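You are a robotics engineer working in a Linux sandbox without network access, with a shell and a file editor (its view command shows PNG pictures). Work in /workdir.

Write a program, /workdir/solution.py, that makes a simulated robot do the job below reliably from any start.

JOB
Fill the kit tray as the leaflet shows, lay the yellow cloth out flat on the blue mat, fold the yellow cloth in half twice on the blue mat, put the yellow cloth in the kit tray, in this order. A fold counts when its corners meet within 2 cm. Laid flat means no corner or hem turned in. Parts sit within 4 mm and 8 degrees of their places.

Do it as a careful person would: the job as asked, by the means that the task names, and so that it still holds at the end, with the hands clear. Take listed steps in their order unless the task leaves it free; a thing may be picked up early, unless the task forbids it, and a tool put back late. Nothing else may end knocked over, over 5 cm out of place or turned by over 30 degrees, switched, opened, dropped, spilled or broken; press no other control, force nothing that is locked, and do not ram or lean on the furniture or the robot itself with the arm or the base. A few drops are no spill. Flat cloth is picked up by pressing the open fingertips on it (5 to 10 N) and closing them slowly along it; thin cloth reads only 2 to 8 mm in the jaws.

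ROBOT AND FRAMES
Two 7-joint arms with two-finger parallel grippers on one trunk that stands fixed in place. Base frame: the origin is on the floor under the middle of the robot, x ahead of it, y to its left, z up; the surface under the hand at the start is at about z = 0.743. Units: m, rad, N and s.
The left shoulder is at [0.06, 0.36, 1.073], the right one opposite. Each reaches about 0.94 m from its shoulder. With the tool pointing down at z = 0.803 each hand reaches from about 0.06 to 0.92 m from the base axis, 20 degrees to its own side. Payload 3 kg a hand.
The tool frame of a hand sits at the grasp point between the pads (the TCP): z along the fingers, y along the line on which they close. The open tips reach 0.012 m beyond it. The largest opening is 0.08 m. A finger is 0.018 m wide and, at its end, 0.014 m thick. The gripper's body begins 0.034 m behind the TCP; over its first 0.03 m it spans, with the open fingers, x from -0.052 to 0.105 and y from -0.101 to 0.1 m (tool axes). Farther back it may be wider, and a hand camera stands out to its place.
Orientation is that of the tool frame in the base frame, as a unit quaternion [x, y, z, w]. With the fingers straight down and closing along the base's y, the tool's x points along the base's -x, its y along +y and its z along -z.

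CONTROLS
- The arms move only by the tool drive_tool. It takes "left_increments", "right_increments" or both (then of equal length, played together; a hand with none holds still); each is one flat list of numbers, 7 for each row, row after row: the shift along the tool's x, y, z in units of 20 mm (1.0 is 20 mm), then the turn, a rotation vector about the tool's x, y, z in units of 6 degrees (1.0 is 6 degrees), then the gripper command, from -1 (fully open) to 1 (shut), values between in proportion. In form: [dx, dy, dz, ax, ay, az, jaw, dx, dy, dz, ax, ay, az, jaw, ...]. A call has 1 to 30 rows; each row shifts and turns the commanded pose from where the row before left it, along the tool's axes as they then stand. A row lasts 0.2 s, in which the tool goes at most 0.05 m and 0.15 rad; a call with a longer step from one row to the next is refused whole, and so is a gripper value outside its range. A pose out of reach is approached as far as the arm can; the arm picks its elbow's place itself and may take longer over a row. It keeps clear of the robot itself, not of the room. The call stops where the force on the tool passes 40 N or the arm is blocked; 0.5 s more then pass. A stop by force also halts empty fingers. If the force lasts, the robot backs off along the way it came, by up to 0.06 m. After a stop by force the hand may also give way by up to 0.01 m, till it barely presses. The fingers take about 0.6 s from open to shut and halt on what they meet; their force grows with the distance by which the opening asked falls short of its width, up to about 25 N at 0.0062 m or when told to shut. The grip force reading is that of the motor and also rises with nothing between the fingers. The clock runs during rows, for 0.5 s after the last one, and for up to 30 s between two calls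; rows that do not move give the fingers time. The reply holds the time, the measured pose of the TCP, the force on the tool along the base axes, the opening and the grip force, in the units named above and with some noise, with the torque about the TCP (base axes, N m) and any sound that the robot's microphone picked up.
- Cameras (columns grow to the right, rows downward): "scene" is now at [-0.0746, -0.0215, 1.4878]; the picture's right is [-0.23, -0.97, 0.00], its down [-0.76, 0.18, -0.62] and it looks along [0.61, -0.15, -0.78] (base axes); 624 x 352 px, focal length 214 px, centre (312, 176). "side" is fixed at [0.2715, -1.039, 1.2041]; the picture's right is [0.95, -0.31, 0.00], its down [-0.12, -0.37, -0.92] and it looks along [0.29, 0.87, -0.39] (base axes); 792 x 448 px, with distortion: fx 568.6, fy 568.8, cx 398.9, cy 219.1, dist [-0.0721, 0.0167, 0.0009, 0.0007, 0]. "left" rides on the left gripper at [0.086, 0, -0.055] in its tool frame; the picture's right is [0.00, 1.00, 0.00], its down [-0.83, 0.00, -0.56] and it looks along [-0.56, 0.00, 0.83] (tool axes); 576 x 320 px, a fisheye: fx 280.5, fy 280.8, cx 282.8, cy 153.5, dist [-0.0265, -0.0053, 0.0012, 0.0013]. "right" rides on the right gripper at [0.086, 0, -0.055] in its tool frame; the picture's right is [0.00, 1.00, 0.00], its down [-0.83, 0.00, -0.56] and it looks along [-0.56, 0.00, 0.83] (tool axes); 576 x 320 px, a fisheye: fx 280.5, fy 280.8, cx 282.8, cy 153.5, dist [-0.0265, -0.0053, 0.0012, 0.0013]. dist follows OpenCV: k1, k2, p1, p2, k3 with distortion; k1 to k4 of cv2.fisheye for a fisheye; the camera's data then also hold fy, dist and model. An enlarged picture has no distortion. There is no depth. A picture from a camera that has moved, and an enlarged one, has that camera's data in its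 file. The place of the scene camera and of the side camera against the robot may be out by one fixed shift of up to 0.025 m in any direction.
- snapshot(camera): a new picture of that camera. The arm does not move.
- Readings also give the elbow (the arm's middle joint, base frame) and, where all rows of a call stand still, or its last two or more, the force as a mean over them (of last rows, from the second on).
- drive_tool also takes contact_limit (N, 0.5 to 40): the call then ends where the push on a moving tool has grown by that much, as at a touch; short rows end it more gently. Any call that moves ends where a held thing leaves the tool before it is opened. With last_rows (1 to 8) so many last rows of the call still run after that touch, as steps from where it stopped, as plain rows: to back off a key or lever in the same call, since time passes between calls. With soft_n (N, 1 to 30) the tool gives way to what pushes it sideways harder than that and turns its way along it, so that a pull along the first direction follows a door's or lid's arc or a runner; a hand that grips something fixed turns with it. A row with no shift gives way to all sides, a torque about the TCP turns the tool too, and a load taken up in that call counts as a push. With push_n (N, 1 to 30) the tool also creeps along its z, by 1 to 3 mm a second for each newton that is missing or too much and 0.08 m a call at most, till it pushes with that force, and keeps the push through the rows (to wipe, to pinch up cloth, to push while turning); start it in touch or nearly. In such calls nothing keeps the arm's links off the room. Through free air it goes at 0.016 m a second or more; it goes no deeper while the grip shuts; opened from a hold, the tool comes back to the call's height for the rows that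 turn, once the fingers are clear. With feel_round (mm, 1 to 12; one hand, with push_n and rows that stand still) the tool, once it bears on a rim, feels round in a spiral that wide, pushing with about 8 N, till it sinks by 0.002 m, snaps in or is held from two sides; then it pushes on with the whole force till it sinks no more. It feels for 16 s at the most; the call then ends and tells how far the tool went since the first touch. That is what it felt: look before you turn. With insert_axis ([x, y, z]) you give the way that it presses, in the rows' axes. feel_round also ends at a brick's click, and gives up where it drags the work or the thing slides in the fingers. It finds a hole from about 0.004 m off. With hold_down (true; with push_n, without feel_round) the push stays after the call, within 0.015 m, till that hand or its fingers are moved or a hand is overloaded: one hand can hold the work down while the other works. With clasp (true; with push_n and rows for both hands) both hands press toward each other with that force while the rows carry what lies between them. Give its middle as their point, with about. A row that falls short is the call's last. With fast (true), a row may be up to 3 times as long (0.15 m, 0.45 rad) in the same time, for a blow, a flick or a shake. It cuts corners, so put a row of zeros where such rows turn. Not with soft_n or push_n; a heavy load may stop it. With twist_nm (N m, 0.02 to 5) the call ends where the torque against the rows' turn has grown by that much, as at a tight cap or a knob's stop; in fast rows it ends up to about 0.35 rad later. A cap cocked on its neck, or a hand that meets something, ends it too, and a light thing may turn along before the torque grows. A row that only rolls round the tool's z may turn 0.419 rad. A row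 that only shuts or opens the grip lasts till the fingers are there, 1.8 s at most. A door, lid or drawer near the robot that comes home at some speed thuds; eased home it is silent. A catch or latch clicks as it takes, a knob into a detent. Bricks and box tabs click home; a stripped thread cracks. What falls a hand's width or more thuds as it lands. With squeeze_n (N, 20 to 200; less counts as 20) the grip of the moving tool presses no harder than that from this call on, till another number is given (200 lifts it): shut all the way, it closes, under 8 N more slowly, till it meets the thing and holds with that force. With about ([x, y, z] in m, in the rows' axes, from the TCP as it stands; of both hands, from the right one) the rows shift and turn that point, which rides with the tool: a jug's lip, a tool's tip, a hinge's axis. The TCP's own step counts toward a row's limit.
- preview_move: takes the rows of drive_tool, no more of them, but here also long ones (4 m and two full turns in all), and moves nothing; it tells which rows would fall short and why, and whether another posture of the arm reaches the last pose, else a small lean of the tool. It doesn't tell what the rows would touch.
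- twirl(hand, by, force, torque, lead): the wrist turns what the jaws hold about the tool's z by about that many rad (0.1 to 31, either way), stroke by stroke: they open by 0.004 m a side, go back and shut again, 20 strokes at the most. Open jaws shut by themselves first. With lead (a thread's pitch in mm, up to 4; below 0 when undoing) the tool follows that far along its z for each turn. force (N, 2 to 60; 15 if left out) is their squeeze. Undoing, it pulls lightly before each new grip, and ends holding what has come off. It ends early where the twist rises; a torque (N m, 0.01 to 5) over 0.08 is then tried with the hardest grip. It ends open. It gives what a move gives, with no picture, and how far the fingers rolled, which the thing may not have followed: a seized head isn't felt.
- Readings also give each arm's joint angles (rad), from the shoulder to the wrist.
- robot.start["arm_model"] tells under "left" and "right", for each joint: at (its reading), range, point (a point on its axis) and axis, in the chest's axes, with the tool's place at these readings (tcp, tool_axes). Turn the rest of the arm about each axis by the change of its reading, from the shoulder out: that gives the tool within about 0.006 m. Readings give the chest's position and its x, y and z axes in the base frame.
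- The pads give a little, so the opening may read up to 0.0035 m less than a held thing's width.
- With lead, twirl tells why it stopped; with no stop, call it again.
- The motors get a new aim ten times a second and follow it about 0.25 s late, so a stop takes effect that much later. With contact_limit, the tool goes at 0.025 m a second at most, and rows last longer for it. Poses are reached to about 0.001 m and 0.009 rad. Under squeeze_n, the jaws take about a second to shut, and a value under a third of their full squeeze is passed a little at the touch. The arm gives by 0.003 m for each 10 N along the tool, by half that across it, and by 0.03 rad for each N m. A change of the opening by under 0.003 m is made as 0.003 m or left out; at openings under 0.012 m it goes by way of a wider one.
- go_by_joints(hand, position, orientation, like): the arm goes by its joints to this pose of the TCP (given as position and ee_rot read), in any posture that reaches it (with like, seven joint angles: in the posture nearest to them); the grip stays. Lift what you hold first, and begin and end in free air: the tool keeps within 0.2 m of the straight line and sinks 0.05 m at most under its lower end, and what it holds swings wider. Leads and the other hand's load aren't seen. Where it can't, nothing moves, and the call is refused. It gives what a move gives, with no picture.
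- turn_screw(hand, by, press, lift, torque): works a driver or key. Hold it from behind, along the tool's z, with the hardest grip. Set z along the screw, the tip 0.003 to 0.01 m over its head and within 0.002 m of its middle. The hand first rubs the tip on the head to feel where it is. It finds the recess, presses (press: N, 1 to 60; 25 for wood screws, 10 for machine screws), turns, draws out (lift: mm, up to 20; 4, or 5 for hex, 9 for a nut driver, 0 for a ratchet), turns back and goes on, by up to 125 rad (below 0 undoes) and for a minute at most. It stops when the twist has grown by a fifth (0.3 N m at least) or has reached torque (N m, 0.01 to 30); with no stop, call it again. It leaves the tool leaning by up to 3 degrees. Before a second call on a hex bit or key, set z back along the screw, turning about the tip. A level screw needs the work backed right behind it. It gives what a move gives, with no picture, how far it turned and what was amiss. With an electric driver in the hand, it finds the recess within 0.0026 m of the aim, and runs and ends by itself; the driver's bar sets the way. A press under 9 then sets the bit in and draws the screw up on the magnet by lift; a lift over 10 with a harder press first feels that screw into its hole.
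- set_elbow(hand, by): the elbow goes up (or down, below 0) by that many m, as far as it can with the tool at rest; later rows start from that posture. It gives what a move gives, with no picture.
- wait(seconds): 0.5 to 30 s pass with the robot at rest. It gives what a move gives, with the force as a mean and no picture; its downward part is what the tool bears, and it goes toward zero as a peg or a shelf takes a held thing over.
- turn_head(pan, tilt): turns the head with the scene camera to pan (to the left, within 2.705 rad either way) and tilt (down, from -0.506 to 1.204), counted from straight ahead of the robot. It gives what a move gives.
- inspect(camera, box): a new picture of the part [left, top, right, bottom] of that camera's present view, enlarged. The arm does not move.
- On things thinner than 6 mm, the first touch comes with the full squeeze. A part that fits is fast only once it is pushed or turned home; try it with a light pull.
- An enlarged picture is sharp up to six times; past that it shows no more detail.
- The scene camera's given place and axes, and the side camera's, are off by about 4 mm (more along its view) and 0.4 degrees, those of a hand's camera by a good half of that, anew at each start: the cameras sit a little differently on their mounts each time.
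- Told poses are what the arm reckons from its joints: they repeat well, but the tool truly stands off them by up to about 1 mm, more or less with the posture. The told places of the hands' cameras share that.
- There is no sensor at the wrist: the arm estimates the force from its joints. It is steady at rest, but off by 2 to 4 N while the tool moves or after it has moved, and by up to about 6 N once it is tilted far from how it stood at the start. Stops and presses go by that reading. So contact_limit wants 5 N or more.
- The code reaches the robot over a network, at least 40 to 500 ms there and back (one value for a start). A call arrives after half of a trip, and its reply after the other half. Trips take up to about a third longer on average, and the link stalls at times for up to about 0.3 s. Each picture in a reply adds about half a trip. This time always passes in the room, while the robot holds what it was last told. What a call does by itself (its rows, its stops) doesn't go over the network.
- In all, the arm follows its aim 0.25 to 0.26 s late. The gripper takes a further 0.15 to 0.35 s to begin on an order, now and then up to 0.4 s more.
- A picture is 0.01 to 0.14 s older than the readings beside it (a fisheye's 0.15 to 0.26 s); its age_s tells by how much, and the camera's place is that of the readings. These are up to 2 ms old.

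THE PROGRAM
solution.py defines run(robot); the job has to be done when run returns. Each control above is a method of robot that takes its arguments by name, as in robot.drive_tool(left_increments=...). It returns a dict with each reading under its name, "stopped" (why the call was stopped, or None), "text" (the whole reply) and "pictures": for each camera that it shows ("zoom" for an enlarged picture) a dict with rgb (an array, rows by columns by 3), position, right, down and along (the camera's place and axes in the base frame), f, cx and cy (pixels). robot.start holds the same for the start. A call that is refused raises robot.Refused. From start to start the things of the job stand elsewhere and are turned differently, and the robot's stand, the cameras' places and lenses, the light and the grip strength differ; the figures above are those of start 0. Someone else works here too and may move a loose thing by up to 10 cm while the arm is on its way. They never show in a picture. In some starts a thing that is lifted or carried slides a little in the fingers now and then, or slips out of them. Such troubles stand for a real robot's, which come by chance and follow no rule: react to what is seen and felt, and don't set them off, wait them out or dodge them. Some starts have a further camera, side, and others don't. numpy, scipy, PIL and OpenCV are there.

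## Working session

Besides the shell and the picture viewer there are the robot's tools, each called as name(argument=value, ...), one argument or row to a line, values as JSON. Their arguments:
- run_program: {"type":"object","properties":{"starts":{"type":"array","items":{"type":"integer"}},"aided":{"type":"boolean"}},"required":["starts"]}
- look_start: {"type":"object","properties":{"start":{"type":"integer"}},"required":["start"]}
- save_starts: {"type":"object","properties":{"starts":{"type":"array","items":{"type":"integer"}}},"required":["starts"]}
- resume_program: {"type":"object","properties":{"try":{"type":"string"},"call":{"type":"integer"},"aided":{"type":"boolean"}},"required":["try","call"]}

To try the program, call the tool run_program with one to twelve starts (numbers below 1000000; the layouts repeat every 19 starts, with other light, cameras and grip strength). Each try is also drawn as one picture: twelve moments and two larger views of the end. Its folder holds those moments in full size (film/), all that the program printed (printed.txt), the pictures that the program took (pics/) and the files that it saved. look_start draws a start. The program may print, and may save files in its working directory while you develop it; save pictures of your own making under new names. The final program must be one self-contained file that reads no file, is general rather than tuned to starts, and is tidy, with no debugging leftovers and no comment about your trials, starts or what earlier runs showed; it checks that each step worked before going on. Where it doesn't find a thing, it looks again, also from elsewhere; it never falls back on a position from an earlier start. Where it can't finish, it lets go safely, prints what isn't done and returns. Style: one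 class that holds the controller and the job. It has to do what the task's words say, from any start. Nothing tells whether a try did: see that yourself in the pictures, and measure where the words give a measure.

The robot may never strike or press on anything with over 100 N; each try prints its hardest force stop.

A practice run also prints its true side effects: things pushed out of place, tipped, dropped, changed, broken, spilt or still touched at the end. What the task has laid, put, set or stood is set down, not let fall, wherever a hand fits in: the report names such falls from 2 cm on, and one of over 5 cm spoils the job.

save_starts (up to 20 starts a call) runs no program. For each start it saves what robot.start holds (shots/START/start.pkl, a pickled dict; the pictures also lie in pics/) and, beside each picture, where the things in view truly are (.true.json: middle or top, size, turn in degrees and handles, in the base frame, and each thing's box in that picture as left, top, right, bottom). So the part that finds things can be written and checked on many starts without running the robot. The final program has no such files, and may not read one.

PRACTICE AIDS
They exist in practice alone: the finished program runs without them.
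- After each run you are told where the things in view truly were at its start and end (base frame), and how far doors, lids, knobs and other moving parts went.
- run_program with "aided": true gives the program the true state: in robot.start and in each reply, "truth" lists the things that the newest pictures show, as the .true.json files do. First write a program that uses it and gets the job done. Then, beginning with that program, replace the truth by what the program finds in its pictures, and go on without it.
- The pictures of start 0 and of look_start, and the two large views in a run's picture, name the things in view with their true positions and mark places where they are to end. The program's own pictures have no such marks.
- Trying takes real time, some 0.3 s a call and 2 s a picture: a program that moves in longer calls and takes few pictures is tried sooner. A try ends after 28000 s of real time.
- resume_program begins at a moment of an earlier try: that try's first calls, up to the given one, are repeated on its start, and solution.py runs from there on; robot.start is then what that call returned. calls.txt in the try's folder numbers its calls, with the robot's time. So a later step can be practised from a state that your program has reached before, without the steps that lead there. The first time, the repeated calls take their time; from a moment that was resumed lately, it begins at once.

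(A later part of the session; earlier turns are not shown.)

```bash
cd /workdir; cat dev/cloth.py
```

```text
    # ------------------------------------------------------------------ seeing the cloth

    def outline(self, picture, centre):
        """The cloth's outline as points 2 mm apart, anticlockwise; None where no cloth is seen."""
        grid = self.grid(centre, 0.38, 0.001)
        mask = np.uint8(self.plan(picture, grid, CLOTH_TOP, self.tint(picture['rgb'], 'yellow')) > 0.5)
        mask = cv2.morphologyEx(cv2.morphologyEx(mask, cv2.MORPH_CLOSE, np.ones((3, 3))), cv2.MORPH_OPEN, np.ones((3, 3)))
        contours = cv2.findContours(mask, cv2.RETR_EXTERNAL, cv2.CHAIN_APPROX_NONE)[0]
        cells = max(contours, key=cv2.contourArea)[:, 0] if contours else None
        if cells is None or cv2.contourArea(cells) < 3000:
            return None
        points = grid[cells[:, 1], cells[:, 0]]
        points = sum(np.roll(points, k, axis=0) for k in range(-2, 3)) / 5
        points = np.vstack([points, points[:1]])
        run = np.r_[0, np.cumsum(np.linalg.norm(np.diff(points, axis=0), axis=1))]
        points = np.stack([np.interp(np.arange(0, run[-1], 0.002), run, column) for column in points.T], 1)
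        return points if cv2.contourArea(np.float32(points), True) > 0 else points[::-1]

    def see_cloth(self, hand='right', offset=(0.0, 0.02)):
        spot = self.mat + offset
        return self.outline(self.overview(hand, spot, CLOTH_BOX, 0.52), spot)

    def bend(self, outline, span=12):
        """For each point of the outline: the way into the cloth, and how sharply it turns outward there."""
        ahead, back = (self.unit(np.roll(outline, k, axis=0) - outline) for k in (-span, span))
        inward = self.unit(ahead - back) @ np.array([[0, 1], [-1, 0]])
        return inward, np.sum(inward * ahead, axis=1)

    def tip(self, outline, standing_out):
        """The index of the outline's point that best joins standing out with being sharp."""
        return int(np.argmax(standing_out + 0.04 * self.bend(outline)[1]))

    def corners(self, outline, turn=0):
        """The indices of the points that stand out most to the near right, far right, far left and near left."""
        turn = self.nearest(cv2.minAreaRect(np.float32(outline))[2], turn, 90)
        return [int(np.argmax(outline @ self.heading(turn + angle))) for angle in (-135, -45, 45, 135)]

    def square(self, outline, turn=0):
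        """Where the edges meet at the four corners, and by how much the cloth falls short of each."""
        points, missing = [], []
        for i in self.corners(outline, turn):
            lines = [cv2.fitLine(np.float32(np.roll(outline, -i, axis=0)[part]), cv2.DIST_L1, 0, 1e-5, 1e-3).ravel()
                     for part in (np.s_[18:48], np.s_[-48:-18])]
            ways = np.stack([lines[0][:2], -lines[1][:2]], 1)
            if abs(np.linalg.det(ways)) < 0.5:
                points.append(outline[i])
                missing.append(0.03)
                continue
            point = lines[0][2:] + lines[0][:2] * np.linalg.solve(ways, lines[1][2:] - lines[0][2:])[0]
            out = self.unit(point - outline.mean(axis=0))
            points.append(point)
            missing.append(point @ out - (outline @ out).max())
        return np.array(points), np.array(missing)

    @staticmethod
    def sides(points):
        """The lengths of the right, far, left and near side."""
        return np.linalg.norm(np.roll(points, -1, axis=0) - points, axis=1)

    @staticmethod
    def share(outline):
        """The outline's area as a share of the flat cloth's."""
        return cv2.contourArea(np.float32(outline)) / SIDE ** 2

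    def find_cloth(self):
        """The outline, seen from above the mat or else from above the rest of the table."""
        for offset in ((0, 0.02), (0.08, 0.3), (-0.1, 0.3), (0, -0.3), (0.1, 0.45)):
            for _ in range(2):
                hand = 'left' if offset[1] > 0.17 else 'right'
                self.use(hand)
                outline = self.see_cloth(hand, offset)
                if outline is None:
                    break
                middle = outline.mean(axis=0) - self.mat
                if np.abs(middle - offset).max() < 0.13:
                    return outline
                offset = np.clip(middle, [-0.15, -0.35], [0.12, 0.45])
        raise LookupError('the cloth is not to be seen')

    # ------------------------------------------------------------------ handling the cloth

    @staticmethod
    def farthest(hand, y, z):
        """The greatest x that the hand reaches with its fingers down."""
        radius = np.sqrt(0.719 ** 2 - (z - 0.863) ** 2) + 0.07
        return SHOULDER[hand][0] + np.sqrt(max(radius ** 2 - (y - SHOULDER[hand][1]) ** 2, 0))

    def clear(self, hand, spots):
        """For each spot, whether the hand can pinch there: within its reach, on the table and off the tray."""
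        return ((np.linalg.norm(spots - SHOULDER[hand], axis=-1) < 0.78) & (spots[..., 0] > self.mat[0] - 0.215)
                & ((np.abs(spots - self.tray) - np.array(TRAY_SIDES) / 2).max(axis=-1) > 0.065))

    def holds_cloth(self, *hands):
        return all(self.opening[hand] == 0 and self.width(hand) > 0.0008 for hand in hands)

    def pair(self, middle, apart, z, direction=90):
        """A leg for both hands side by side; direction is the way from the right one to the left one."""
        half = self.heading(direction) * apart / 2
        return {'left': dict(at=[*middle + half, z], yaw=direction - 180, roll=0),
                'right': dict(at=[*middle - half, z], yaw=direction, roll=0)}

    def across(self, right, left):
        """Grips for both hands at these spots, with the jaws closing across the line between them."""
        direction = self.nearest(self.angle(left - right), 90, 360)
        return {'left': (left, direction - 180), 'right': (right, direction)}

    def apart(self):
        return float(np.linalg.norm(self.aim['left'][0] - self.aim['right'][0]))

    def touch(self, grips, jaws, high=(0, 0), tilt=0):
        """Brings the fingertips down to just above the cloth.

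        grips gives each hand its spot and yaw; the finger that stands toward high is lifted by the tilt.
        """
        def leg(rise, wider=0.0):
            return {hand: dict(at=[*spot + wider * self.unit(spot - middle), TOUCH - MAT + self.floor(spot) + rise],
                               yaw=yaw, pitch=0, roll=tilt * self.heading(yaw + 90) @ high, jaws=jaws)
                    for hand, (spot, yaw) in grips.items()}

        middle = np.mean([spot for spot, _ in grips.values()], axis=0)
        return self.move({hand: self.raised(hand, 0.84) for hand in grips}, leg(0.13, 0.08), leg(0.04),
                         dict(leg(0.012), step=0.015), dict(leg(0.002 + 0.0007 * tilt), step=0.004), step=0.05)

    def pinch(self, grips, jaws=0.045):
        """Presses open fingertips on the cloth and closes them slowly along it."""
        if not self.touch(grips, jaws):
            return False
        self.move({**{hand: {} for hand in grips}, 'rows': 5}, {**{hand: dict(jaws=0.0) for hand in grips}, 'rows': 4},
                  rest=3, push_n=9)
        self.move({hand: self.raised(hand, TOUCH + 0.03) for hand in grips}, step=0.015)
        return self.holds_cloth(*grips)

    def bite(self, grips, inward, layers):
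        """Holds the cloth down with one finger at each spot and pushes its hem up against that one with the other."""
        jaws = BITE + 0.016
        if not self.touch({hand: (spot - inward * jaws / 2, yaw) for hand, (spot, yaw) in grips.items()},
                          jaws, inward, TILT[layers]):
            return False
        shut = {hand: dict(at=[*spot, self.aim[hand][0][2]], jaws=0.0) for hand, (spot, _) in grips.items()}
        self.move({**{hand: {} for hand in grips}, 'rows': 5}, dict(shut, rows=6), rest=7, push_n=9)
        return self.holds_cloth(*grips)

    def land(self, hands, forward, layers):
        """Opens the jaws and strokes the upright hem forward and down with the rear finger."""
        spots = {hand: self.aim[hand][0][:2] for hand in hands}

        def leg(ahead, **jaws):
            return {hand: dict(at=[*spot + ahead * forward, TOUCH + 0.002 * layers], **jaws) for hand, spot in spots.items()}

        self.move(leg(0), dict(leg(0.004, jaws=0.036), rows=1), dict(leg(0.018), rows=3), leg(0.04), step=0.006)
        self.move({**{hand: {} for hand in hands}, 'rows': 6}, push_n=5)
        self.move({hand: self.raised(hand, 0.85) for hand in hands}, step=0.025)

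    def pinch_edge(self, hand, outline, i, inset, yaw=None):
        """Pinches the cloth at a point of its outline; where that takes nothing, farther in."""
        inward = self.bend(outline)[0][i]
        yaw = self.nearest(self.angle(inward) + 90, EASY_YAW[hand] if yaw is None else yaw)
        return any(self.pinch({hand: (outline[i] + (inset + deeper) * inward, yaw)}, 0.045 + deeper)
                   for deeper in (0, 0.016, 0.03))

    def release(self, *hands, jaws=0.04):
        self.move({hand: dict(jaws=jaws) for hand in hands}, rest=1)
        self.move({hand: self.raised(hand, 0.85) for hand in hands}, step=0.025)

    def put_down(self):
        """Lowers what the hands hold onto the mat, opens them and takes them apart."""
        holding = [hand for hand in HANDS if self.holds_cloth(hand)]
        if len(holding) == 1 and self.aim[holding[0]][0][2] > 0.83:
            self.use(holding[0])
            self.move({holding[0]: dict(at=[*self.mat + [-0.03, -0.02], 0.95])},
                      {holding[0]: dict(at=[*self.mat + [-0.03, 0.13], 0.82])})
        low = {hand: dict(at=[*self.aim[hand][0][:2], 0.775]) for hand in holding if self.aim[hand][0][2] > 0.776}
        if low:
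            self.move(low, step=0.02, contact_limit=12)
        if holding or min(self.aim[hand][0][2] for hand in HANDS) < 0.84:
            self.release(*HANDS)
        self.part()

    def part(self):
        """Takes hands that stand close together up and away from each other."""
        if self.apart() < 0.25:
            away = 0.06 * self.unit(self.aim['left'][0] - self.aim['right'][0])
            self.move({hand: self.raised(hand, 0.83) for hand in HANDS},
                      {hand: dict(at=np.add(self.raised(hand, 0.87)['at'], sign * away), pitch=0)
                       for hand, sign in zip(HANDS, (1, -1))}, step=0.05)

    def swing(self, legs):
        """Swings the hanging cloth out behind the hands and lays it down after them, so that nothing tucks under."""
        if not self.move(legs[0], step=0.05, rest=3):
            return False
        self.move(*[dict(leg, rows=1) for leg in legs[1:]], fast=True)
        for hand in legs[0]:
            if abs(self.state[hand + '_joint angles'][2]) > 0.8:
                self.call('set_elbow', hand=hand, by=0.3)
        return self.holds_cloth(*legs[0])

    def trail(self):
        """Lets the cloth hang from the left hand and lays it out at full length, to the left."""
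        self.use('left')
        y = max(self.mat[1] - 0.13, -0.15)
        x = np.clip(self.mat[0] - 0.03, 0.46, self.farthest('left', y, TOUCH + TRAIL[0][1]))
        self.move({'left': self.raised('left', 0.95)}, step=0.05)
        return self.swing([{'left': dict(at=[x, y + along, TOUCH + rise], yaw=-90)} for along, rise in TRAIL])

    def lay(self, end, apart, length, direction=90, way=1):
        """Lays down what hangs by this length between the hands, so that they arrive at the end."""
        forward = way * self.heading(direction - 90)
        return self.swing([self.pair(end - back * length * forward, apart, TOUCH + max(rise * length, 0.009), direction)
                           for back, rise in SWING])

    def spread(self, end, widest, length=0.29, way=1):
        """Lets the cloth hang between both hands, as taut as it gets up to the widest, and lays it down along x."""
        top = TOUCH + length
        far = min(self.farthest('left', end[1] + widest / 2, top), self.farthest('right', end[1] - widest / 2, top))
        end = np.array([min(end[0], far + 0.03 if way > 0 else far - length), end[1]])
        start, apart = end - [way * SWING[0][0] * length, 0], min(self.apart(), widest)
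        if not self.move({hand: self.raised(hand, 0.9) for hand in HANDS}, self.pair(start, apart, top)):
            return False
        taut = not self.move(self.pair(start, widest, top), step=0.003, rest=1, contact_limit=5)
        print('apart', apart, self.apart(), taut)
        return self.holds_cloth(*HANDS) and self.lay(end, self.apart() - 0.012 * taut, length, way=way)

    # ------------------------------------------------------------------ laying the cloth flat

    def fetch(self, outline):
        """Brings the cloth from the tray, or from beside it, to the middle of the mat."""
        spots = np.vstack([outline[::5] + share * (outline.mean(axis=0) - outline[::5]) for share in (0.25, 0.6, 0.9)])
        in_tray = np.abs(spots - self.tray - [CLOTH_PLACE, 0]).max(axis=1) < 0.055
        spots = spots[in_tray | self.clear('right', spots)]
        if not len(spots):
            raise LookupError('the cloth lies where no hand can pinch it')
        self.use('right')
        if self.pinch({'right': (spots[np.argmax(spots[:, 1])], 0)}):
            self.move({'right': self.raised('right', 1.12)}, step=0.03)
            self.move({'right': dict(at=[*self.mat + [-0.07, -0.05], 1.12])}, step=0.03)

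    def far_tip(self, outline):
        """The index of the tip that lies farthest from the left hand, and each point's distance from that hand."""
        held = self.position('left')[:2]
        reach = np.linalg.norm(outline - held, axis=1)
        return self.tip(outline, reach * (outline[:, 1] < held[1])), reach

    def take_corner(self, outline):
        """Hangs the cloth by one tip after the other till its length shows that the left hand has a corner."""
        askew = sum(np.abs(self.bend(outline, span)[1] - np.sqrt(0.5)) for span in (4, 12, 40))
        i = int(np.argmax(np.linalg.norm(outline - outline.mean(axis=0), axis=1) - askew + 9 * self.clear('left', outline)))
        for needed in (0.325, 0.31, 0.29, 0.27, 0.25):
            if not self.holds_cloth('left'):
                self.use('left')
                if not self.pinch_edge('left', outline, i, 0.027):
                    return None
            if not self.trail():
                return None
            outline = self.see_cloth(offset=(-0.04, 0.15))
            i, reach = self.far_tip(outline)
            print('length', reach[i])
            if reach[i] > needed:
                return outline
            self.release('left')
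        return None

    def unfold(self, outline):
        """Stretches the cloth from corner to corner, so that a third corner shows, and spreads it by that one."""
        outline = self.take_corner(outline)
        if outline is None:
            return False
        i, reach = self.far_tip(outline)
        j = max((i + 45) % len(outline), (i - 45) % len(outline), key=lambda j: reach[j])
        if not (self.pinch_edge('right', outline, j, 0.016) and self.spread(
                np.maximum(self.mat + [-0.1, 0.06], [0.42, -1]), min(self.apart() + 0.05, 0.35), 0.26, -1)):
            return False
        self.release('right')
        outline = self.see_cloth(offset=(-0.04, 0.0))
        i, held = self.tip(outline, outline[:, 0]), self.position('left')[:2]
        j = min((i + 20) % len(outline), (i - 20) % len(outline), key=lambda j: np.linalg.norm(outline[j] - held))
        direction = self.nearest(self.angle(held - outline[j]), 90, 360)
        if np.linalg.norm(held - outline[j]) < 0.14 or not 40 < direction < 180:
            return False
        self.move({'left': dict(yaw=min(direction, 155) - 180)})
        return (self.pinch_edge('right', outline, j, 0.016, min(direction, 155))
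                and self.lay_out(min(self.apart() + 0.04, 0.24), 0.02))

    def lay_out(self, widest, aside=0.0):
        """Spreads the cloth on the mat by the hem that the hands hold, and strokes that hem flat."""
        end = self.mat + [np.interp(self.mat[0], [0.46, 0.66], [0.135, 0.08]), aside]
        if not self.spread(end, widest):
            return False
        self.land(HANDS, self.heading(0), 1)
        return True

    def turn_over(self, outline):
        """Lifts the cloth by its near hem, a little way in from the corners, and lays it on its other face."""
        ends = self.corners(outline)[::3]
        inward = self.heading(self.angle(outline[ends[1]] - outline[ends[0]]) - 90)
        grips = [outline[(i + way * 12) % len(outline)] + BITE * inward for i, way in zip(ends, (-1, 1))]
        return self.bite(self.across(*grips), inward, 1) and self.lay_out(min(self.apart() + 0.015, 0.25))

    def unroll(self, outline, k):
        """Pushes a corner that lies turned in on top up and over with a fingertip, and presses it down."""
        points, missing = self.square(outline)
        out, flap = self.unit(points[k] - points.mean(axis=0)), max(missing[k], 0.022)
        hand = HANDS[k < 2]
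        self.use(hand)
        yaw = self.nearest(self.angle(out), EASY_YAW[hand])
        if self.touch({hand: (points[k] - (2 * flap + 0.03) * out, yaw)}, 0.0):
            self.move(*[{hand: dict(at=[*points[k] - (inside * flap + 0.009) * out, TOUCH + rise * flap])}
                        for inside, rise in UNROLL], step=0.004)
            self.move({hand: {}, 'rows': 5}, push_n=6)
        self.move({hand: self.raised(hand, 0.83)})

    def smooth(self, outline, side):
        """Presses on the two far or near corners and draws them outward and apart."""
        right, left = self.square(outline)[0][[1, 2] if side > 0 else [0, 3]]
        direction, inset = self.angle(left - right), 0.02
        along, out = self.heading(direction), self.heading(direction - 90 * side)
        if self.touch(self.across(right + inset * (along - out), left - inset * (along + out)), 0.0):
            middle, z, wide = (left + right) / 2, self.aim['left'][0][2], SIDE - inset - 0.004
            self.move({'left': {}, 'right': {}, 'rows': 5}, self.pair(middle, (self.apart() + wide) / 2, z, direction),
                      self.pair(middle, wide, z, direction), step=0.005, push_n=6)
        self.move({hand: self.raised(hand, 0.83) for hand in HANDS})

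    def on_mat(self, outline):
        return bool(np.all(np.abs(outline - self.mat) < np.array(MAT_SIDES) / 2))

    def is_flat(self, outline):
        points, missing = self.square(outline)
        sides = self.sides(outline[self.corners(outline)])
        print('missing', np.round(missing * 1000), 'sides', np.round(self.sides(points) * 1000), np.round(sides * 1000))
        return self.on_mat(outline) and self.share(outline) > 0.89 and missing.max() < 0.01 and sides.min() > 0.276

    def has_near_hem(self, outline):
        right, left = outline[self.corners(outline)[::3]]
        return (self.share(outline) > 0.62 and 0.22 < np.linalg.norm(left - right) < 0.33
                and abs(self.angle(left - right) - 90) < 40 and self.clear('right', right) and self.clear('left', left))

    def lay_flat(self):
        tried, turns = set(), 0
        for _ in range(40):
            outline = self.find_cloth()
            if self.is_flat(outline):
                return
            points, missing = self.square(outline)
            nearly = self.on_mat(outline) and self.share(outline) > 0.84 and self.sides(points).min() > 0.262
            turned_in = [k for k in range(4) if missing[k] >= 0.01]
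            to_do = [('corner', k) for k in turned_in] if turned_in else [('hem', -1), ('hem', 1)]
            to_do = [step for step in to_do if nearly and step not in tried]
            if to_do:
                tried.add(to_do[0])
                (self.unroll if turned_in else self.smooth)(outline, to_do[0][1])
                continue
            tried.clear()
            if self.has_near_hem(outline) and (nearly or turns < 3):
                turns += 1
                self.turn_over(outline)
            elif self.clear('left', outline).mean() > 0.25:
                turns = 0
                self.unfold(outline)
            else:
                self.fetch(outline)
            self.put_down()
        raise LookupError('the cloth could not be laid flat')

    # ------------------------------------------------------------------ folding and stowing

    def is_folded(self, outline, folds):
        """Whether the outline is that of the cloth after so many folds with corners that meet."""
        if folds == 0:
            return self.is_flat(outline)
        width, length = sorted(cv2.minAreaRect(np.float32(outline))[1])
        full = self.share(outline) * SIDE ** 2 / (width * length)
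        print('folded', folds, round(width, 4), round(length, 4), round(full, 3), np.round(self.square(outline)[1] * 1000), np.round(self.sides(self.square(outline)[0]) * 1000))
        return 0.135 < width < 0.162 and full > 0.88 and (0.275 < length < 0.312 if folds == 1 else length < 0.165)

    def fold_over(self, grips, targets, layers):
        """Takes the cloth by a hem at the grips, carries it over in an arc and lays it down at the targets."""
        forward = self.unit(sum(targets[hand] - grips[hand][0] for hand in grips))
        if not self.bite(grips, forward, layers):
            return
        legs = [{hand: dict(at=[*spot + share * (targets[hand] - spot),
                                TOUCH + 0.004 * layers + rise * np.linalg.norm(targets[hand] - spot)], roll=0)
                 for hand, (spot, _) in grips.items()} for share, rise in ARC]
        if self.move(*legs, step=0.02, rest=1) and self.holds_cloth(*grips):
            self.land(grips, forward, 2 * layers)

    def first_fold(self, outline):
        """Lays the far hem on the near one with both hands."""
        near_right, far_right, far_left, near_left = self.square(outline)[0]
        along, back = self.unit(far_left - far_right), self.unit(near_right + near_left - far_right - far_left)
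        right, left = far_right + 0.02 * along + BITE * back, far_left - 0.02 * along + BITE * back
        middle = (near_right + near_left) / 2 - HEM * back
        half = self.unit(near_left - near_right) * np.linalg.norm(left - right) / 2
        self.fold_over(self.across(right, left), {'right': middle - half, 'left': middle + half}, 1)

    def second_fold(self, outline):
        """Lays the right end on the left one with the right hand."""
        near_right, far_right, far_left, near_left = self.square(outline)[0]
        along = self.unit(far_right - near_right)
        forward = self.unit(near_left + far_left - near_right - far_right)
        self.fold_over({'right': (near_right + 0.065 * along + BITE * forward, self.angle(along))},
                       {'right': near_left + 0.065 * self.unit(far_left - near_left) - HEM * forward}, 2)

    def fold(self, number):
        for _ in range(3):
            outline = self.find_cloth()
            if self.is_folded(outline, number):
                return True
            if not self.is_folded(outline, number - 1):
                return False
            (self.first_fold, self.second_fold)[number - 1](outline)
            self.put_down()
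        return False

    def stow(self):
        """Lifts the folded cloth by its last fold and draws it over the tray's left rim into the free part."""
        self.find_tray()
        along, left = self.heading(self.tray_turn), self.heading(self.tray_turn + 90)
        place = self.tray + CLOTH_PLACE * along
        for _ in range(3):
            outline = self.find_cloth()
            if not self.is_folded(outline, 2):
                return False
            if np.abs((outline - place) @ np.stack([along, left], 1)).max() < 0.11:
                return True
            ends = self.square(outline)[0][[0, 1]]
            outward = self.angle(ends[1] - ends[0]) - 90
            spot = ends.mean(axis=0) - 0.018 * self.heading(outward)
            if not self.clear('right', spot):
                return False
            legs = [{'right': dict(at=[*place + y * left, z], yaw=self.tray_turn)} for y, z in OVER_RIM]
            if self.pinch({'right': (spot, outward + 90)}, 0.065):
                self.move({'right': self.raised('right', OVER_RIM[0][1])}, legs[0], step=0.02, rest=2)
            if self.holds_cloth('right'):
                self.move(*legs[1:], step=0.02)
            self.release('right', jaws=0.03)
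        return False

    def pack_cloth(self):
        for _ in range(6):
            self.lay_flat()
            if self.fold(1) and self.fold(2) and self.stow():
                return
        raise LookupError('the cloth did not stay folded')
```

```bash
cd /workdir; sed -n 275,345p dev/job.py; for f in hook.py chook.py fx.py d2.py d3.py mk.sh mkr.sh ev.sh; do echo "=== $f"; cat dev/$f; done
```

```text
    def lying_fuse(self, picture, colour, grid, floor, free=True):
        """The middle, the score and the tip's direction of the best fit of a fuse that lies on its side."""
        cell = grid[1, 0, 0] - grid[0, 0, 0]
        vivid = self.tint(picture['rgb'], colour) * np.clip(np.ptp(picture['rgb'], axis=2) / 90, 0, 1.2)
        vivid, grey = (self.plan(picture, grid, floor + FUSE_RADIUS, layer)
                       for layer in (vivid, self.tint(picture['rgb'], 'grey')))
        offsets = self.grid((0, 0), 0.036, cell)
        scores = []
        for direction in range(0, 360, 10):
            along, across = offsets @ self.heading(direction), np.abs(offsets @ self.heading(direction + 90))

            def mean(layer, start, end, inner, outer):
                kernel = np.float32((along > start) & (along < end) & (across >= inner) & (across < outer))
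                return cv2.filter2D(layer, -1, kernel / kernel.sum())

            body = np.minimum(mean(vivid, -0.02, -0.008, 0, 0.01), mean(vivid, -0.002, 0.014, 0, 0.008))
            outside = (mean(vivid, -0.02, 0.01, 0.012, 0.018) + mean(vivid, -0.03, -0.021, 0, 0.011)
                       + mean(vivid, 0.015, 0.026, 0.008, 0.014)) / 3
            ends = (mean(grey, -0.025, -0.02, 0, 0.01) + mean(grey, 0.02, 0.025, 0, 0.004)) / 2
            scores.append((0.6 * (body - outside) + 0.8 * ends * np.minimum(2 * body, 1)) * free)
        direction = int(np.argmax([score.max() for score in scores]))
        return *self.peak(scores[direction], grid), 10 * direction

    def tape_score(self, picture, grid, floor):
        cell = grid[1, 0, 0] - grid[0, 0, 0]
        top = self.plan(picture, grid, floor + TAPE_HEIGHT, self.tint(picture['rgb'], TAPE))
        return (self.ring_mean(top, cell, 0.021, TAPE_RADIUS) - self.ring_mean(top, cell, 0.013, 0.020)
                - 0.3 * self.ring_mean(top, cell, TAPE_RADIUS, 0.034))

    def part_score(self, picture, colour, grid, floor):
        if colour == TAPE:
            return self.tape_score(picture, grid, floor)
        return self.fuse_score(picture, colour, grid, floor)

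    def seat_score(self, picture, colour, grid):
        """How well the ring of this colour, or for the tape the post, fits the picture at each cell."""
        cell = grid[1, 0, 0] - grid[0, 0, 0]
        bright = picture['rgb'].max(axis=2) / 130
        if colour == TAPE:
            top = self.plan(picture, grid, POST, self.tint(picture['rgb'], 'grey') * bright)
            return self.ring_mean(top, cell, 0.009, 0.013) - self.ring_mean(top, cell, 0.013, 0.017)
        ring = self.plan(picture, grid, RACK, self.tint(picture['rgb'], colour) * bright)
        return (self.ring_mean(ring, cell, 0.012, 0.0165) - 0.5 * self.ring_mean(ring, cell, 0.008, 0.012)
                - 0.5 * self.ring_mean(ring, cell, 0.0165, 0.021))

    @staticmethod
    def steepest(hand, spot, near, far):
        """The pitch that has the camera look down on the spot as steeply as the arm's reach allows."""
        return float(np.interp(np.linalg.norm(spot[:2] - SHOULDER[hand]), [near, far], [-30, -4]))

    def overview(self, hand, spot, box=None, distance=0.47):
        """A picture from high above the spot."""
        view = self.viewpoint([*spot, TABLE], distance, 0, self.steepest(hand, spot, 1.07 - distance, 0.82))
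        self.move({hand: self.raised(hand, 0.9)}, {hand: dict(view, jaws=0.08)}, step=0.05, rest=2)
        picture = self.picture(hand, box)
        if not self.balanced[hand]:
            self.balance(hand, picture)
        return picture

    def close_look(self, hand, point, yaw, pitch, **jaws):
        """An enlarged picture of the point from near by."""
        view = dict(self.viewpoint(point, CLOSE, yaw, pitch), **jaws)
        legs = [{hand: self.raised(hand, 0.85)}]
        if abs(yaw - self.aim[hand][1][0]) > 45 and min(pitch, self.aim[hand][1][1]) < -10:
            legs += [{hand: dict(pitch=0)}, {hand: dict(view, pitch=0)}]
        self.move(*legs, {hand: view}, rest=2)
        return self.picture(hand, CLOSE_BOX)

    def find_rectangle(self, colour, z, sides, spots):
        """Looks from above one spot after the other till the whole rectangle is seen."""
=== hook.py


import builtins, functools, traceback, pickle, time as _time
_log=open('log.txt','w'); _depth=[0]
def print(*a): builtins.print('  '*_depth[0],*a,file=_log); _log.flush()
def _f(v):
    if isinstance(v,np.ndarray): return str(np.round(v,4).tolist()) if v.size<14 else f'arr{v.shape}'
    if isinstance(v,(float,np.floating)): return '%.4g'%v
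    if isinstance(v,dict): return 'pic' if 'rgb' in v else '{'+','.join(f'{k}:{_f(x)}' for k,x in v.items())+'}'
    if isinstance(v,(list,tuple)): return '('+','.join(_f(x) for x in v)+')' if len(v)<12 else f'list{len(v)}'
    return 'fn' if callable(v) else str(v)
def trace(*names):
    for n in names:
        raw=Job.__dict__[n]; static=isinstance(raw,staticmethod); f=raw.__func__ if static else raw
        def w(self,*a,_f0=f,_n=n,_s=static,**k):
            print(f'{_n}',*map(_f,a),f"t={self.state['time']:.0f} c={self.ncall}"); _depth[0]+=1
            try: r=_f0(*a,**k) if _s else _f0(self,*a,**k)
            finally: _depth[0]-=1
            if r is not None: print(f' {_n} ->',_f(r))
            return r
        setattr(Job,n,w)
Job.ncall=0
_call=Job.call
def call(self,name,**k):
    r=_call(self,name,**k); self.ncall+=name!='preview_move'
    if name not in('snapshot','inspect') and (r.get('stopped') or 'push_n' in k or 'contact_limit' in k):
        hs=[h for h in HANDS if h+'_increments' in k]
        print('~',self.ncall,{a:b for a,b in k.items() if 'incr' not in a},(r['stopped'] or '')[:75],*[f"{h[0]}{r[h+'_position']} F{r[h+'_contact_force']} w{r[h+'_gripper_width']}" for h in hs])
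        if 'feel_round' in k: print(r['text'][:400])
    return r
Job.call=call
_move=Job.move
def move(self,*l,**k):
    r=_move(self,*l,**k)
    if not r and not self.state['stopped']: print('SHORT',_f(l[-1]),self.state['left_position'],self.state['right_position'])
    return r
Job.move=move
_peak=Job.peak
def peak(s,g):
    r=_peak(s,g); print('peak',_f(r)); return r
Job.peak=staticmethod(peak)
def truth(J,name,key=None):
    tr=J.state.get('truth') or []
    for t in (tr['things'] if isinstance(tr,dict) else tr):
        if t['name'].startswith(name) and (key is None or key in t): return t
def run(robot):
    J=Job(robot); t0=_time.time()
    try: dev(J)
    except Exception: _depth[0]=0; print(traceback.format_exc()); builtins.print('EXC',traceback.format_exc()[-200:])
    print('end t',J.state['time'],'calls',J.ncall,'real',round(_time.time()-t0))
=== chook.py

Job.nv=0; Job.tag=''
def spread(t):
    k=np.array(t['own_corners'])[:,:2]; D=np.linalg.norm(k[:,None]-k[None],axis=2)
    return [round(D[i,j]*1000) for i,j in((0,1),(2,3),(1,2),(0,3),(0,2),(1,3))]
_outline=Job.outline
def outline(self,pic,centre,*a,**k):
    r=_outline(self,pic,centre,*a,**k); t=truth(self,'yellow cloth'); c=self.mat+[0,0.04] if abs(centre[1]-self.mat[1])<0.2 else centre
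    self.dc=c; g=self.grid(c,0.27,0.001); im=np.ascontiguousarray(np.uint8(np.clip(self.plan(pic,g,CLOTH_TOP),0,255))[::-1,::-1,::-1])
    if t:
        for i,kk in enumerate(t['own_corners']): q=px(self,kk); cv2.circle(im,q,4,(0,0,255),1); cv2.putText(im,str(i),(q[0]+6,q[1]),0,0.9,(0,0,255),2)
    area=0 if r is None else cv2.contourArea(np.float32(r))/0.09
    self.nv+=1; cv2.putText(im,f"{self.nv} {self.tag} {area:.2f}",(5,32),0,1.1,(255,255,255),2); self.im=im; cv2.imwrite(f'v{self.nv:02d}.png',im)
    print(f'VIEW {self.nv} {self.tag} c={self.ncall} area {area:.3f}',t and (t['lies_open'],spread(t),t['top_z']),'j3',self.state['left_joint angles'][2],self.state['right_joint angles'][2])
    pickle.dump(dict(outline=r,truth=t,mat=self.mat,pic={**pic,'rgb':np.uint8(np.clip(pic['rgb'],0,255))}),open(f'o{self.nv:02d}.pkl','wb'))
    return r
Job.outline=outline
def px(J,k): return (int((J.dc[1]+0.27-k[1])*1000),int((J.dc[0]+0.27-k[0])*1000))
_pinch=Job.pinch
def pinch(self,grips,jaws=0.045,*a,**k):
    if self.nv:
        for h,(p,yaw) in grips.items(): d=self.heading(yaw+90)*jaws/2; cv2.line(self.im,px(self,p-d),px(self,p+d),(0,255,0),3)
        cv2.imwrite(f'v{self.nv:02d}.png',self.im)
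    r=_pinch(self,grips,jaws,*a,**k); print('pinch ->',r,[self.width(h) for h in grips]); return r
Job.pinch=pinch
def clear_parts(J):
    P=[truth(J,c+(' tape' if c==TAPE else ' service')) for c in PARTS]
    J.use('right'); J.find_mat(); J.tray=J.mat+[-0.03,-0.345]; J.tray_turn=0; J.seats={'yellow':J.tray+[0.11,-0.0145]}
    J.calibrate('right',[*J.seats['yellow'],RACK],lambda p,g:J.seat_score(p,'yellow',g),90); J.use('left')
    J.cloth_cells=np.zeros((0,2)); J.parts={c:np.array(t['centre'][:2]) for c,t in zip(PARTS,P) if t}
    for i,c in enumerate(list(J.parts)):
        p=J.parts[c]; yaw=J.free_yaw('left',c); del J.parts[c]; z=0.76 if c==TAPE else 0.774; q=np.array([max(J.mat[0]-0.17,0.36)+0.06*i,J.mat[1]+0.68])
        L=lambda p,z,**k:{'left':dict(at=[*p,z],**k)}
        J.move(L(p,0.86,yaw=yaw,pitch=0,jaws=0.08 if c==TAPE else 0.044),dict(L(p,z),step=0.03),{'left':dict(jaws=0)},step=0.05,rest=2)
        J.move(L(p,0.85),L(np.maximum(p,[0.36,-1]),0.85),L(q,0.85,yaw=-90),L(q,z+0.006),{'left':dict(jaws=0.08)},L(q,0.87),step=0.05)
    print('STATE',dict(mat=J.mat.tolist(),shift=J.camera_shift['right'].tolist(),gain=J.gain['right'].tolist()))
def restore(J,st):
    J.mat=np.array(st['mat']); J.tray=J.mat+[-0.03,-0.345]; J.tray_turn=0; J.camera_shift['right']=np.array(st['shift']); J.gain['right']=np.array(st['gain']); J.balanced['right']=True

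def look(J,tag):
    J.use('right'); J.tag=tag; o=J.see_cloth(); J.tag=''; return o
def area(o): return cv2.contourArea(np.float32(o))/0.09

def find(J):
    o=look(J,'T1')
    if o is None or o[:,1].mean()>J.mat[1]+0.17:
        c=J.mat+[0.1,0.3] if o is None else o.mean(0); J.use('left'); o=J.see_cloth('left',c-J.mat)
    return o
def state(run):
    import ast
    return ast.literal_eval([l for l in open(f'/workdir/runs/{run}/log.txt') if 'STATE' in l][0].split('STATE')[1].strip())
Job.ns=0
def closeup(J,p,tag,yaw=0,pitch=-10):
    pic=J.close_look('right',[*p,0.745],yaw,pitch,jaws=0.08); im=np.ascontiguousarray(np.uint8(np.clip(pic['rgb'],0,255))[...,::-1]); t=truth(J,'yellow cloth')
    if t:
        for i,k in enumerate(t['own_corners']): q=tuple(int(v) for v in J.project(pic,k)); cv2.circle(im,q,5,(0,0,255),1)
    h,w=im.shape[:2]; s=min(h,w)//3; im=cv2.resize(im[h//2-s:h//2+s,w//2-s:w//2+s],(300,300)); cv2.putText(im,tag,(5,25),0,0.8,(255,255,255),2); J.ns+=1; cv2.imwrite(f's{J.ns:02d}.png',im)
def own(J):
    J.call('snapshot',camera='scene'); t=truth(J,'yellow cloth'); return np.array(t['own_corners'])
Job.debug=lambda J,tag:None
def sidecam(J,tag,p,half=0.2,cam='scene'):
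    sc=dict(J.call('snapshot',camera=cam)['pictures'][cam]); H,W=sc['rgb'].shape[:2]
    p=np.array(p,float); u=J.project(sc,p); r=half/np.linalg.norm(p-sc['position'])*sc['f']
    box=[int(np.clip(v,0,m)) for v,m in zip([u[0]-r,u[1]-r,u[0]+r,u[1]+r],[W,H,W,H])]
    im=np.ascontiguousarray(J.call('inspect',camera=cam,box=box)['pictures']['zoom']['rgb'][...,::-1]); t=truth(J,'yellow cloth')
    h,w=im.shape[:2]; s=min(h,w)//2; im=cv2.resize(im[h//2-s:h//2+s,w//2-s:w//2+s],(400,400))
    cv2.putText(im,tag,(10,24),0,0.8,(0,0,255),2); J.ns+=1; cv2.imwrite(f's{J.ns:02d}.png',im); print(tag,J.position('left'),J.position('right'),t and t['own_corners'])

for _n in ('unroll','smooth','turn_over','unfold'):
    def _w(self,o,*a,_f0=getattr(Job,_n),_n=_n):
        r=_f0(self,o,*a); self.tag=_n[:2]+(str(a[0]) if a else ''); return r
    setattr(Job,_n,_w)
def gaps(J):
    k=np.array(truth(J,'yellow cloth')['own_corners'])[:,:2]; D=np.linalg.norm(k[:,None]-k[None],axis=2)
    return sorted(int(D[i,j]*1000) for i in range(4) for j in range(i))
=== fx.py
def rel(J,k,P,n,tag):
    a=np.array([-n[1],n[0]])
    print('RES',tag,' | '.join('%d %d z%d'%(1000*(q[:2]-p)@n,1000*(q[:2]-p)@a,1000*(q[2]-.744)) for q,p in zip(k,P)))
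def handcam(J,h,tag):
    im=np.ascontiguousarray(J.call('inspect',camera=h,box=[163,70,403,310])['pictures']['zoom']['rgb'][...,::-1]); im=cv2.resize(im,(300,300))
    cv2.putText(im,tag,(5,24),0,0.7,(0,0,255),2); J.ns+=1; cv2.imwrite(f's{J.ns:02d}.png',im)
_fo,_bi,_la=Job.fold_over,Job.bite,Job.land
Job.cams=False; Job.F=None
def fold_over(J,grips,targets,layers):
    k=np.array(truth(J,'yellow cloth')['own_corners']); n=J.unit(sum(targets[h]-grips[h][0] for h in grips)); a=np.array([-n[1],n[0]])
    o=np.argsort(k[:,:2]@n); key=(lambda i:k[i,1]) if layers==1 else (lambda i:k[i,2]); o=[*sorted(o[:2],key=key),*sorted(o[2:],key=key)]
    hs=['right','left' if layers==1 else 'right']; J.F=(o,n,[grips[h][0] for h in hs],[targets[h] for h in hs],layers)
    rel(J,k[o],J.F[2]+J.F[3],n,f'F{layers} before'); _fo(J,grips,targets,layers); rel(J,own(J)[o],J.F[3]*2,n,'   free'); J.F=None
def bite(J,grips,*a):
    r=_bi(J,grips,*a); print('pinch ->',r,[J.width(h) for h in grips])
    if J.cams: handcam(J,'right','bite')
    if J.F: rel(J,own(J)[J.F[0]],J.F[2]+J.F[3],J.F[1],'   bitten')
    return r
def land(J,*a):
    if J.cams: handcam(J,'right','down')
    if J.F: rel(J,own(J)[J.F[0]],J.F[3]*2,J.F[1],'   down')
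    return _la(J,*a)
Job.fold_over,Job.bite,Job.land=fold_over,bite,land
=== d2.py
trace('unfold','turn_over','smooth','unroll','fold','unwind','stow','fetch','lay_flat')
def dev(J):
    clear_parts(J); J.ALONG,J.INSET=((22,0.016),(32,0.012))[int(J.mat[0]*1e4)%2]; print('RES par',J.ALONG)
    _fc=J.find_cloth
    def fc():
        if J.state['time']>850 and not J.flat: raise LookupError('time')
        return _fc()
    J.find_cloth=fc; J.flat=False
    _lf=J.lay_flat
    def lf():
        J.flat=False; _lf(); t=truth(J,'yellow cloth'); print('RES flat',t['lies_open'],spread(t),'t',int(J.state['time']),'c',J.ncall); J.flat=True
    J.lay_flat=lf
    _fo=J.fold
    def fo(n):
        r=_fo(n); print(f'RES f{n}',r,gaps(J)[:2] if n==1 else gaps(J)[-1],'c',J.ncall); return r
    J.fold=fo
    J.pack_cloth(); print('RES DONE',gaps(J)[-1])
=== d3.py
def dev(J):
    restore(J,ST); o=look(J,'0'); J.cams=True
    J.first_fold(o); J.put_down(); o=look(J,'f1'); print('RES',J.is_folded(o,1),gaps(J),J.ncall)
    J.second_fold(o); J.put_down(); o=look(J,'f2'); print('RES',J.is_folded(o,2),gaps(J),J.ncall)
=== mk.sh
cd /workdir/dev; cat job.py cloth.py hook.py chook.py fx.py $1.py > /workdir/solution.py; python3 -m py_compile /workdir/solution.py
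=== mkr.sh
cd /workdir/dev; cat job.py cloth.py hook.py chook.py fx.py $1.py > /workdir/solution.py; echo "ST=$(grep -h STATE /workdir/runs/$2/log.txt | sed 's/.*STATE//')" >> /workdir/solution.py; python3 -m py_compile /workdir/solution.py
=== ev.sh
cd /workdir; for d in $(ls -d runs/$1_start* | sort -t t -k3 -n); do echo "${d##*start}: $(grep -E 'length|SHORT|pinch ->|left the|passed its|blocked|Error|apart|^ *RES|^end|^ *(unroll|smooth|fetch|turn_over|unfold) arr' $d/log.txt | sed -E 's/.*length (0\.[0-9]{3}).*/L\1/; s/.*apart 0\.([0-9]{1,3})[0-9]* 0\.([0-9]{1,3})[0-9]* (.).*/A\1-\2\3/; s/.*pinch -> T.*/p/; s/.*pinch -> F[a-z]* (.*)/pF\1/; s/.*SHORT.*/SHORT/; s/.*left the tool.*/LOST/; s/.*passed its.*/FORCE/; s/.*blocked.*/BLOCK/; s/^ *RES//; s/^ *(unroll|fetch|smooth|turn_over|unfold|fold) arr[^)]*\) ?(-?[0-9]?).*/\1\2/' | tr '\n' ' ')"; done
```

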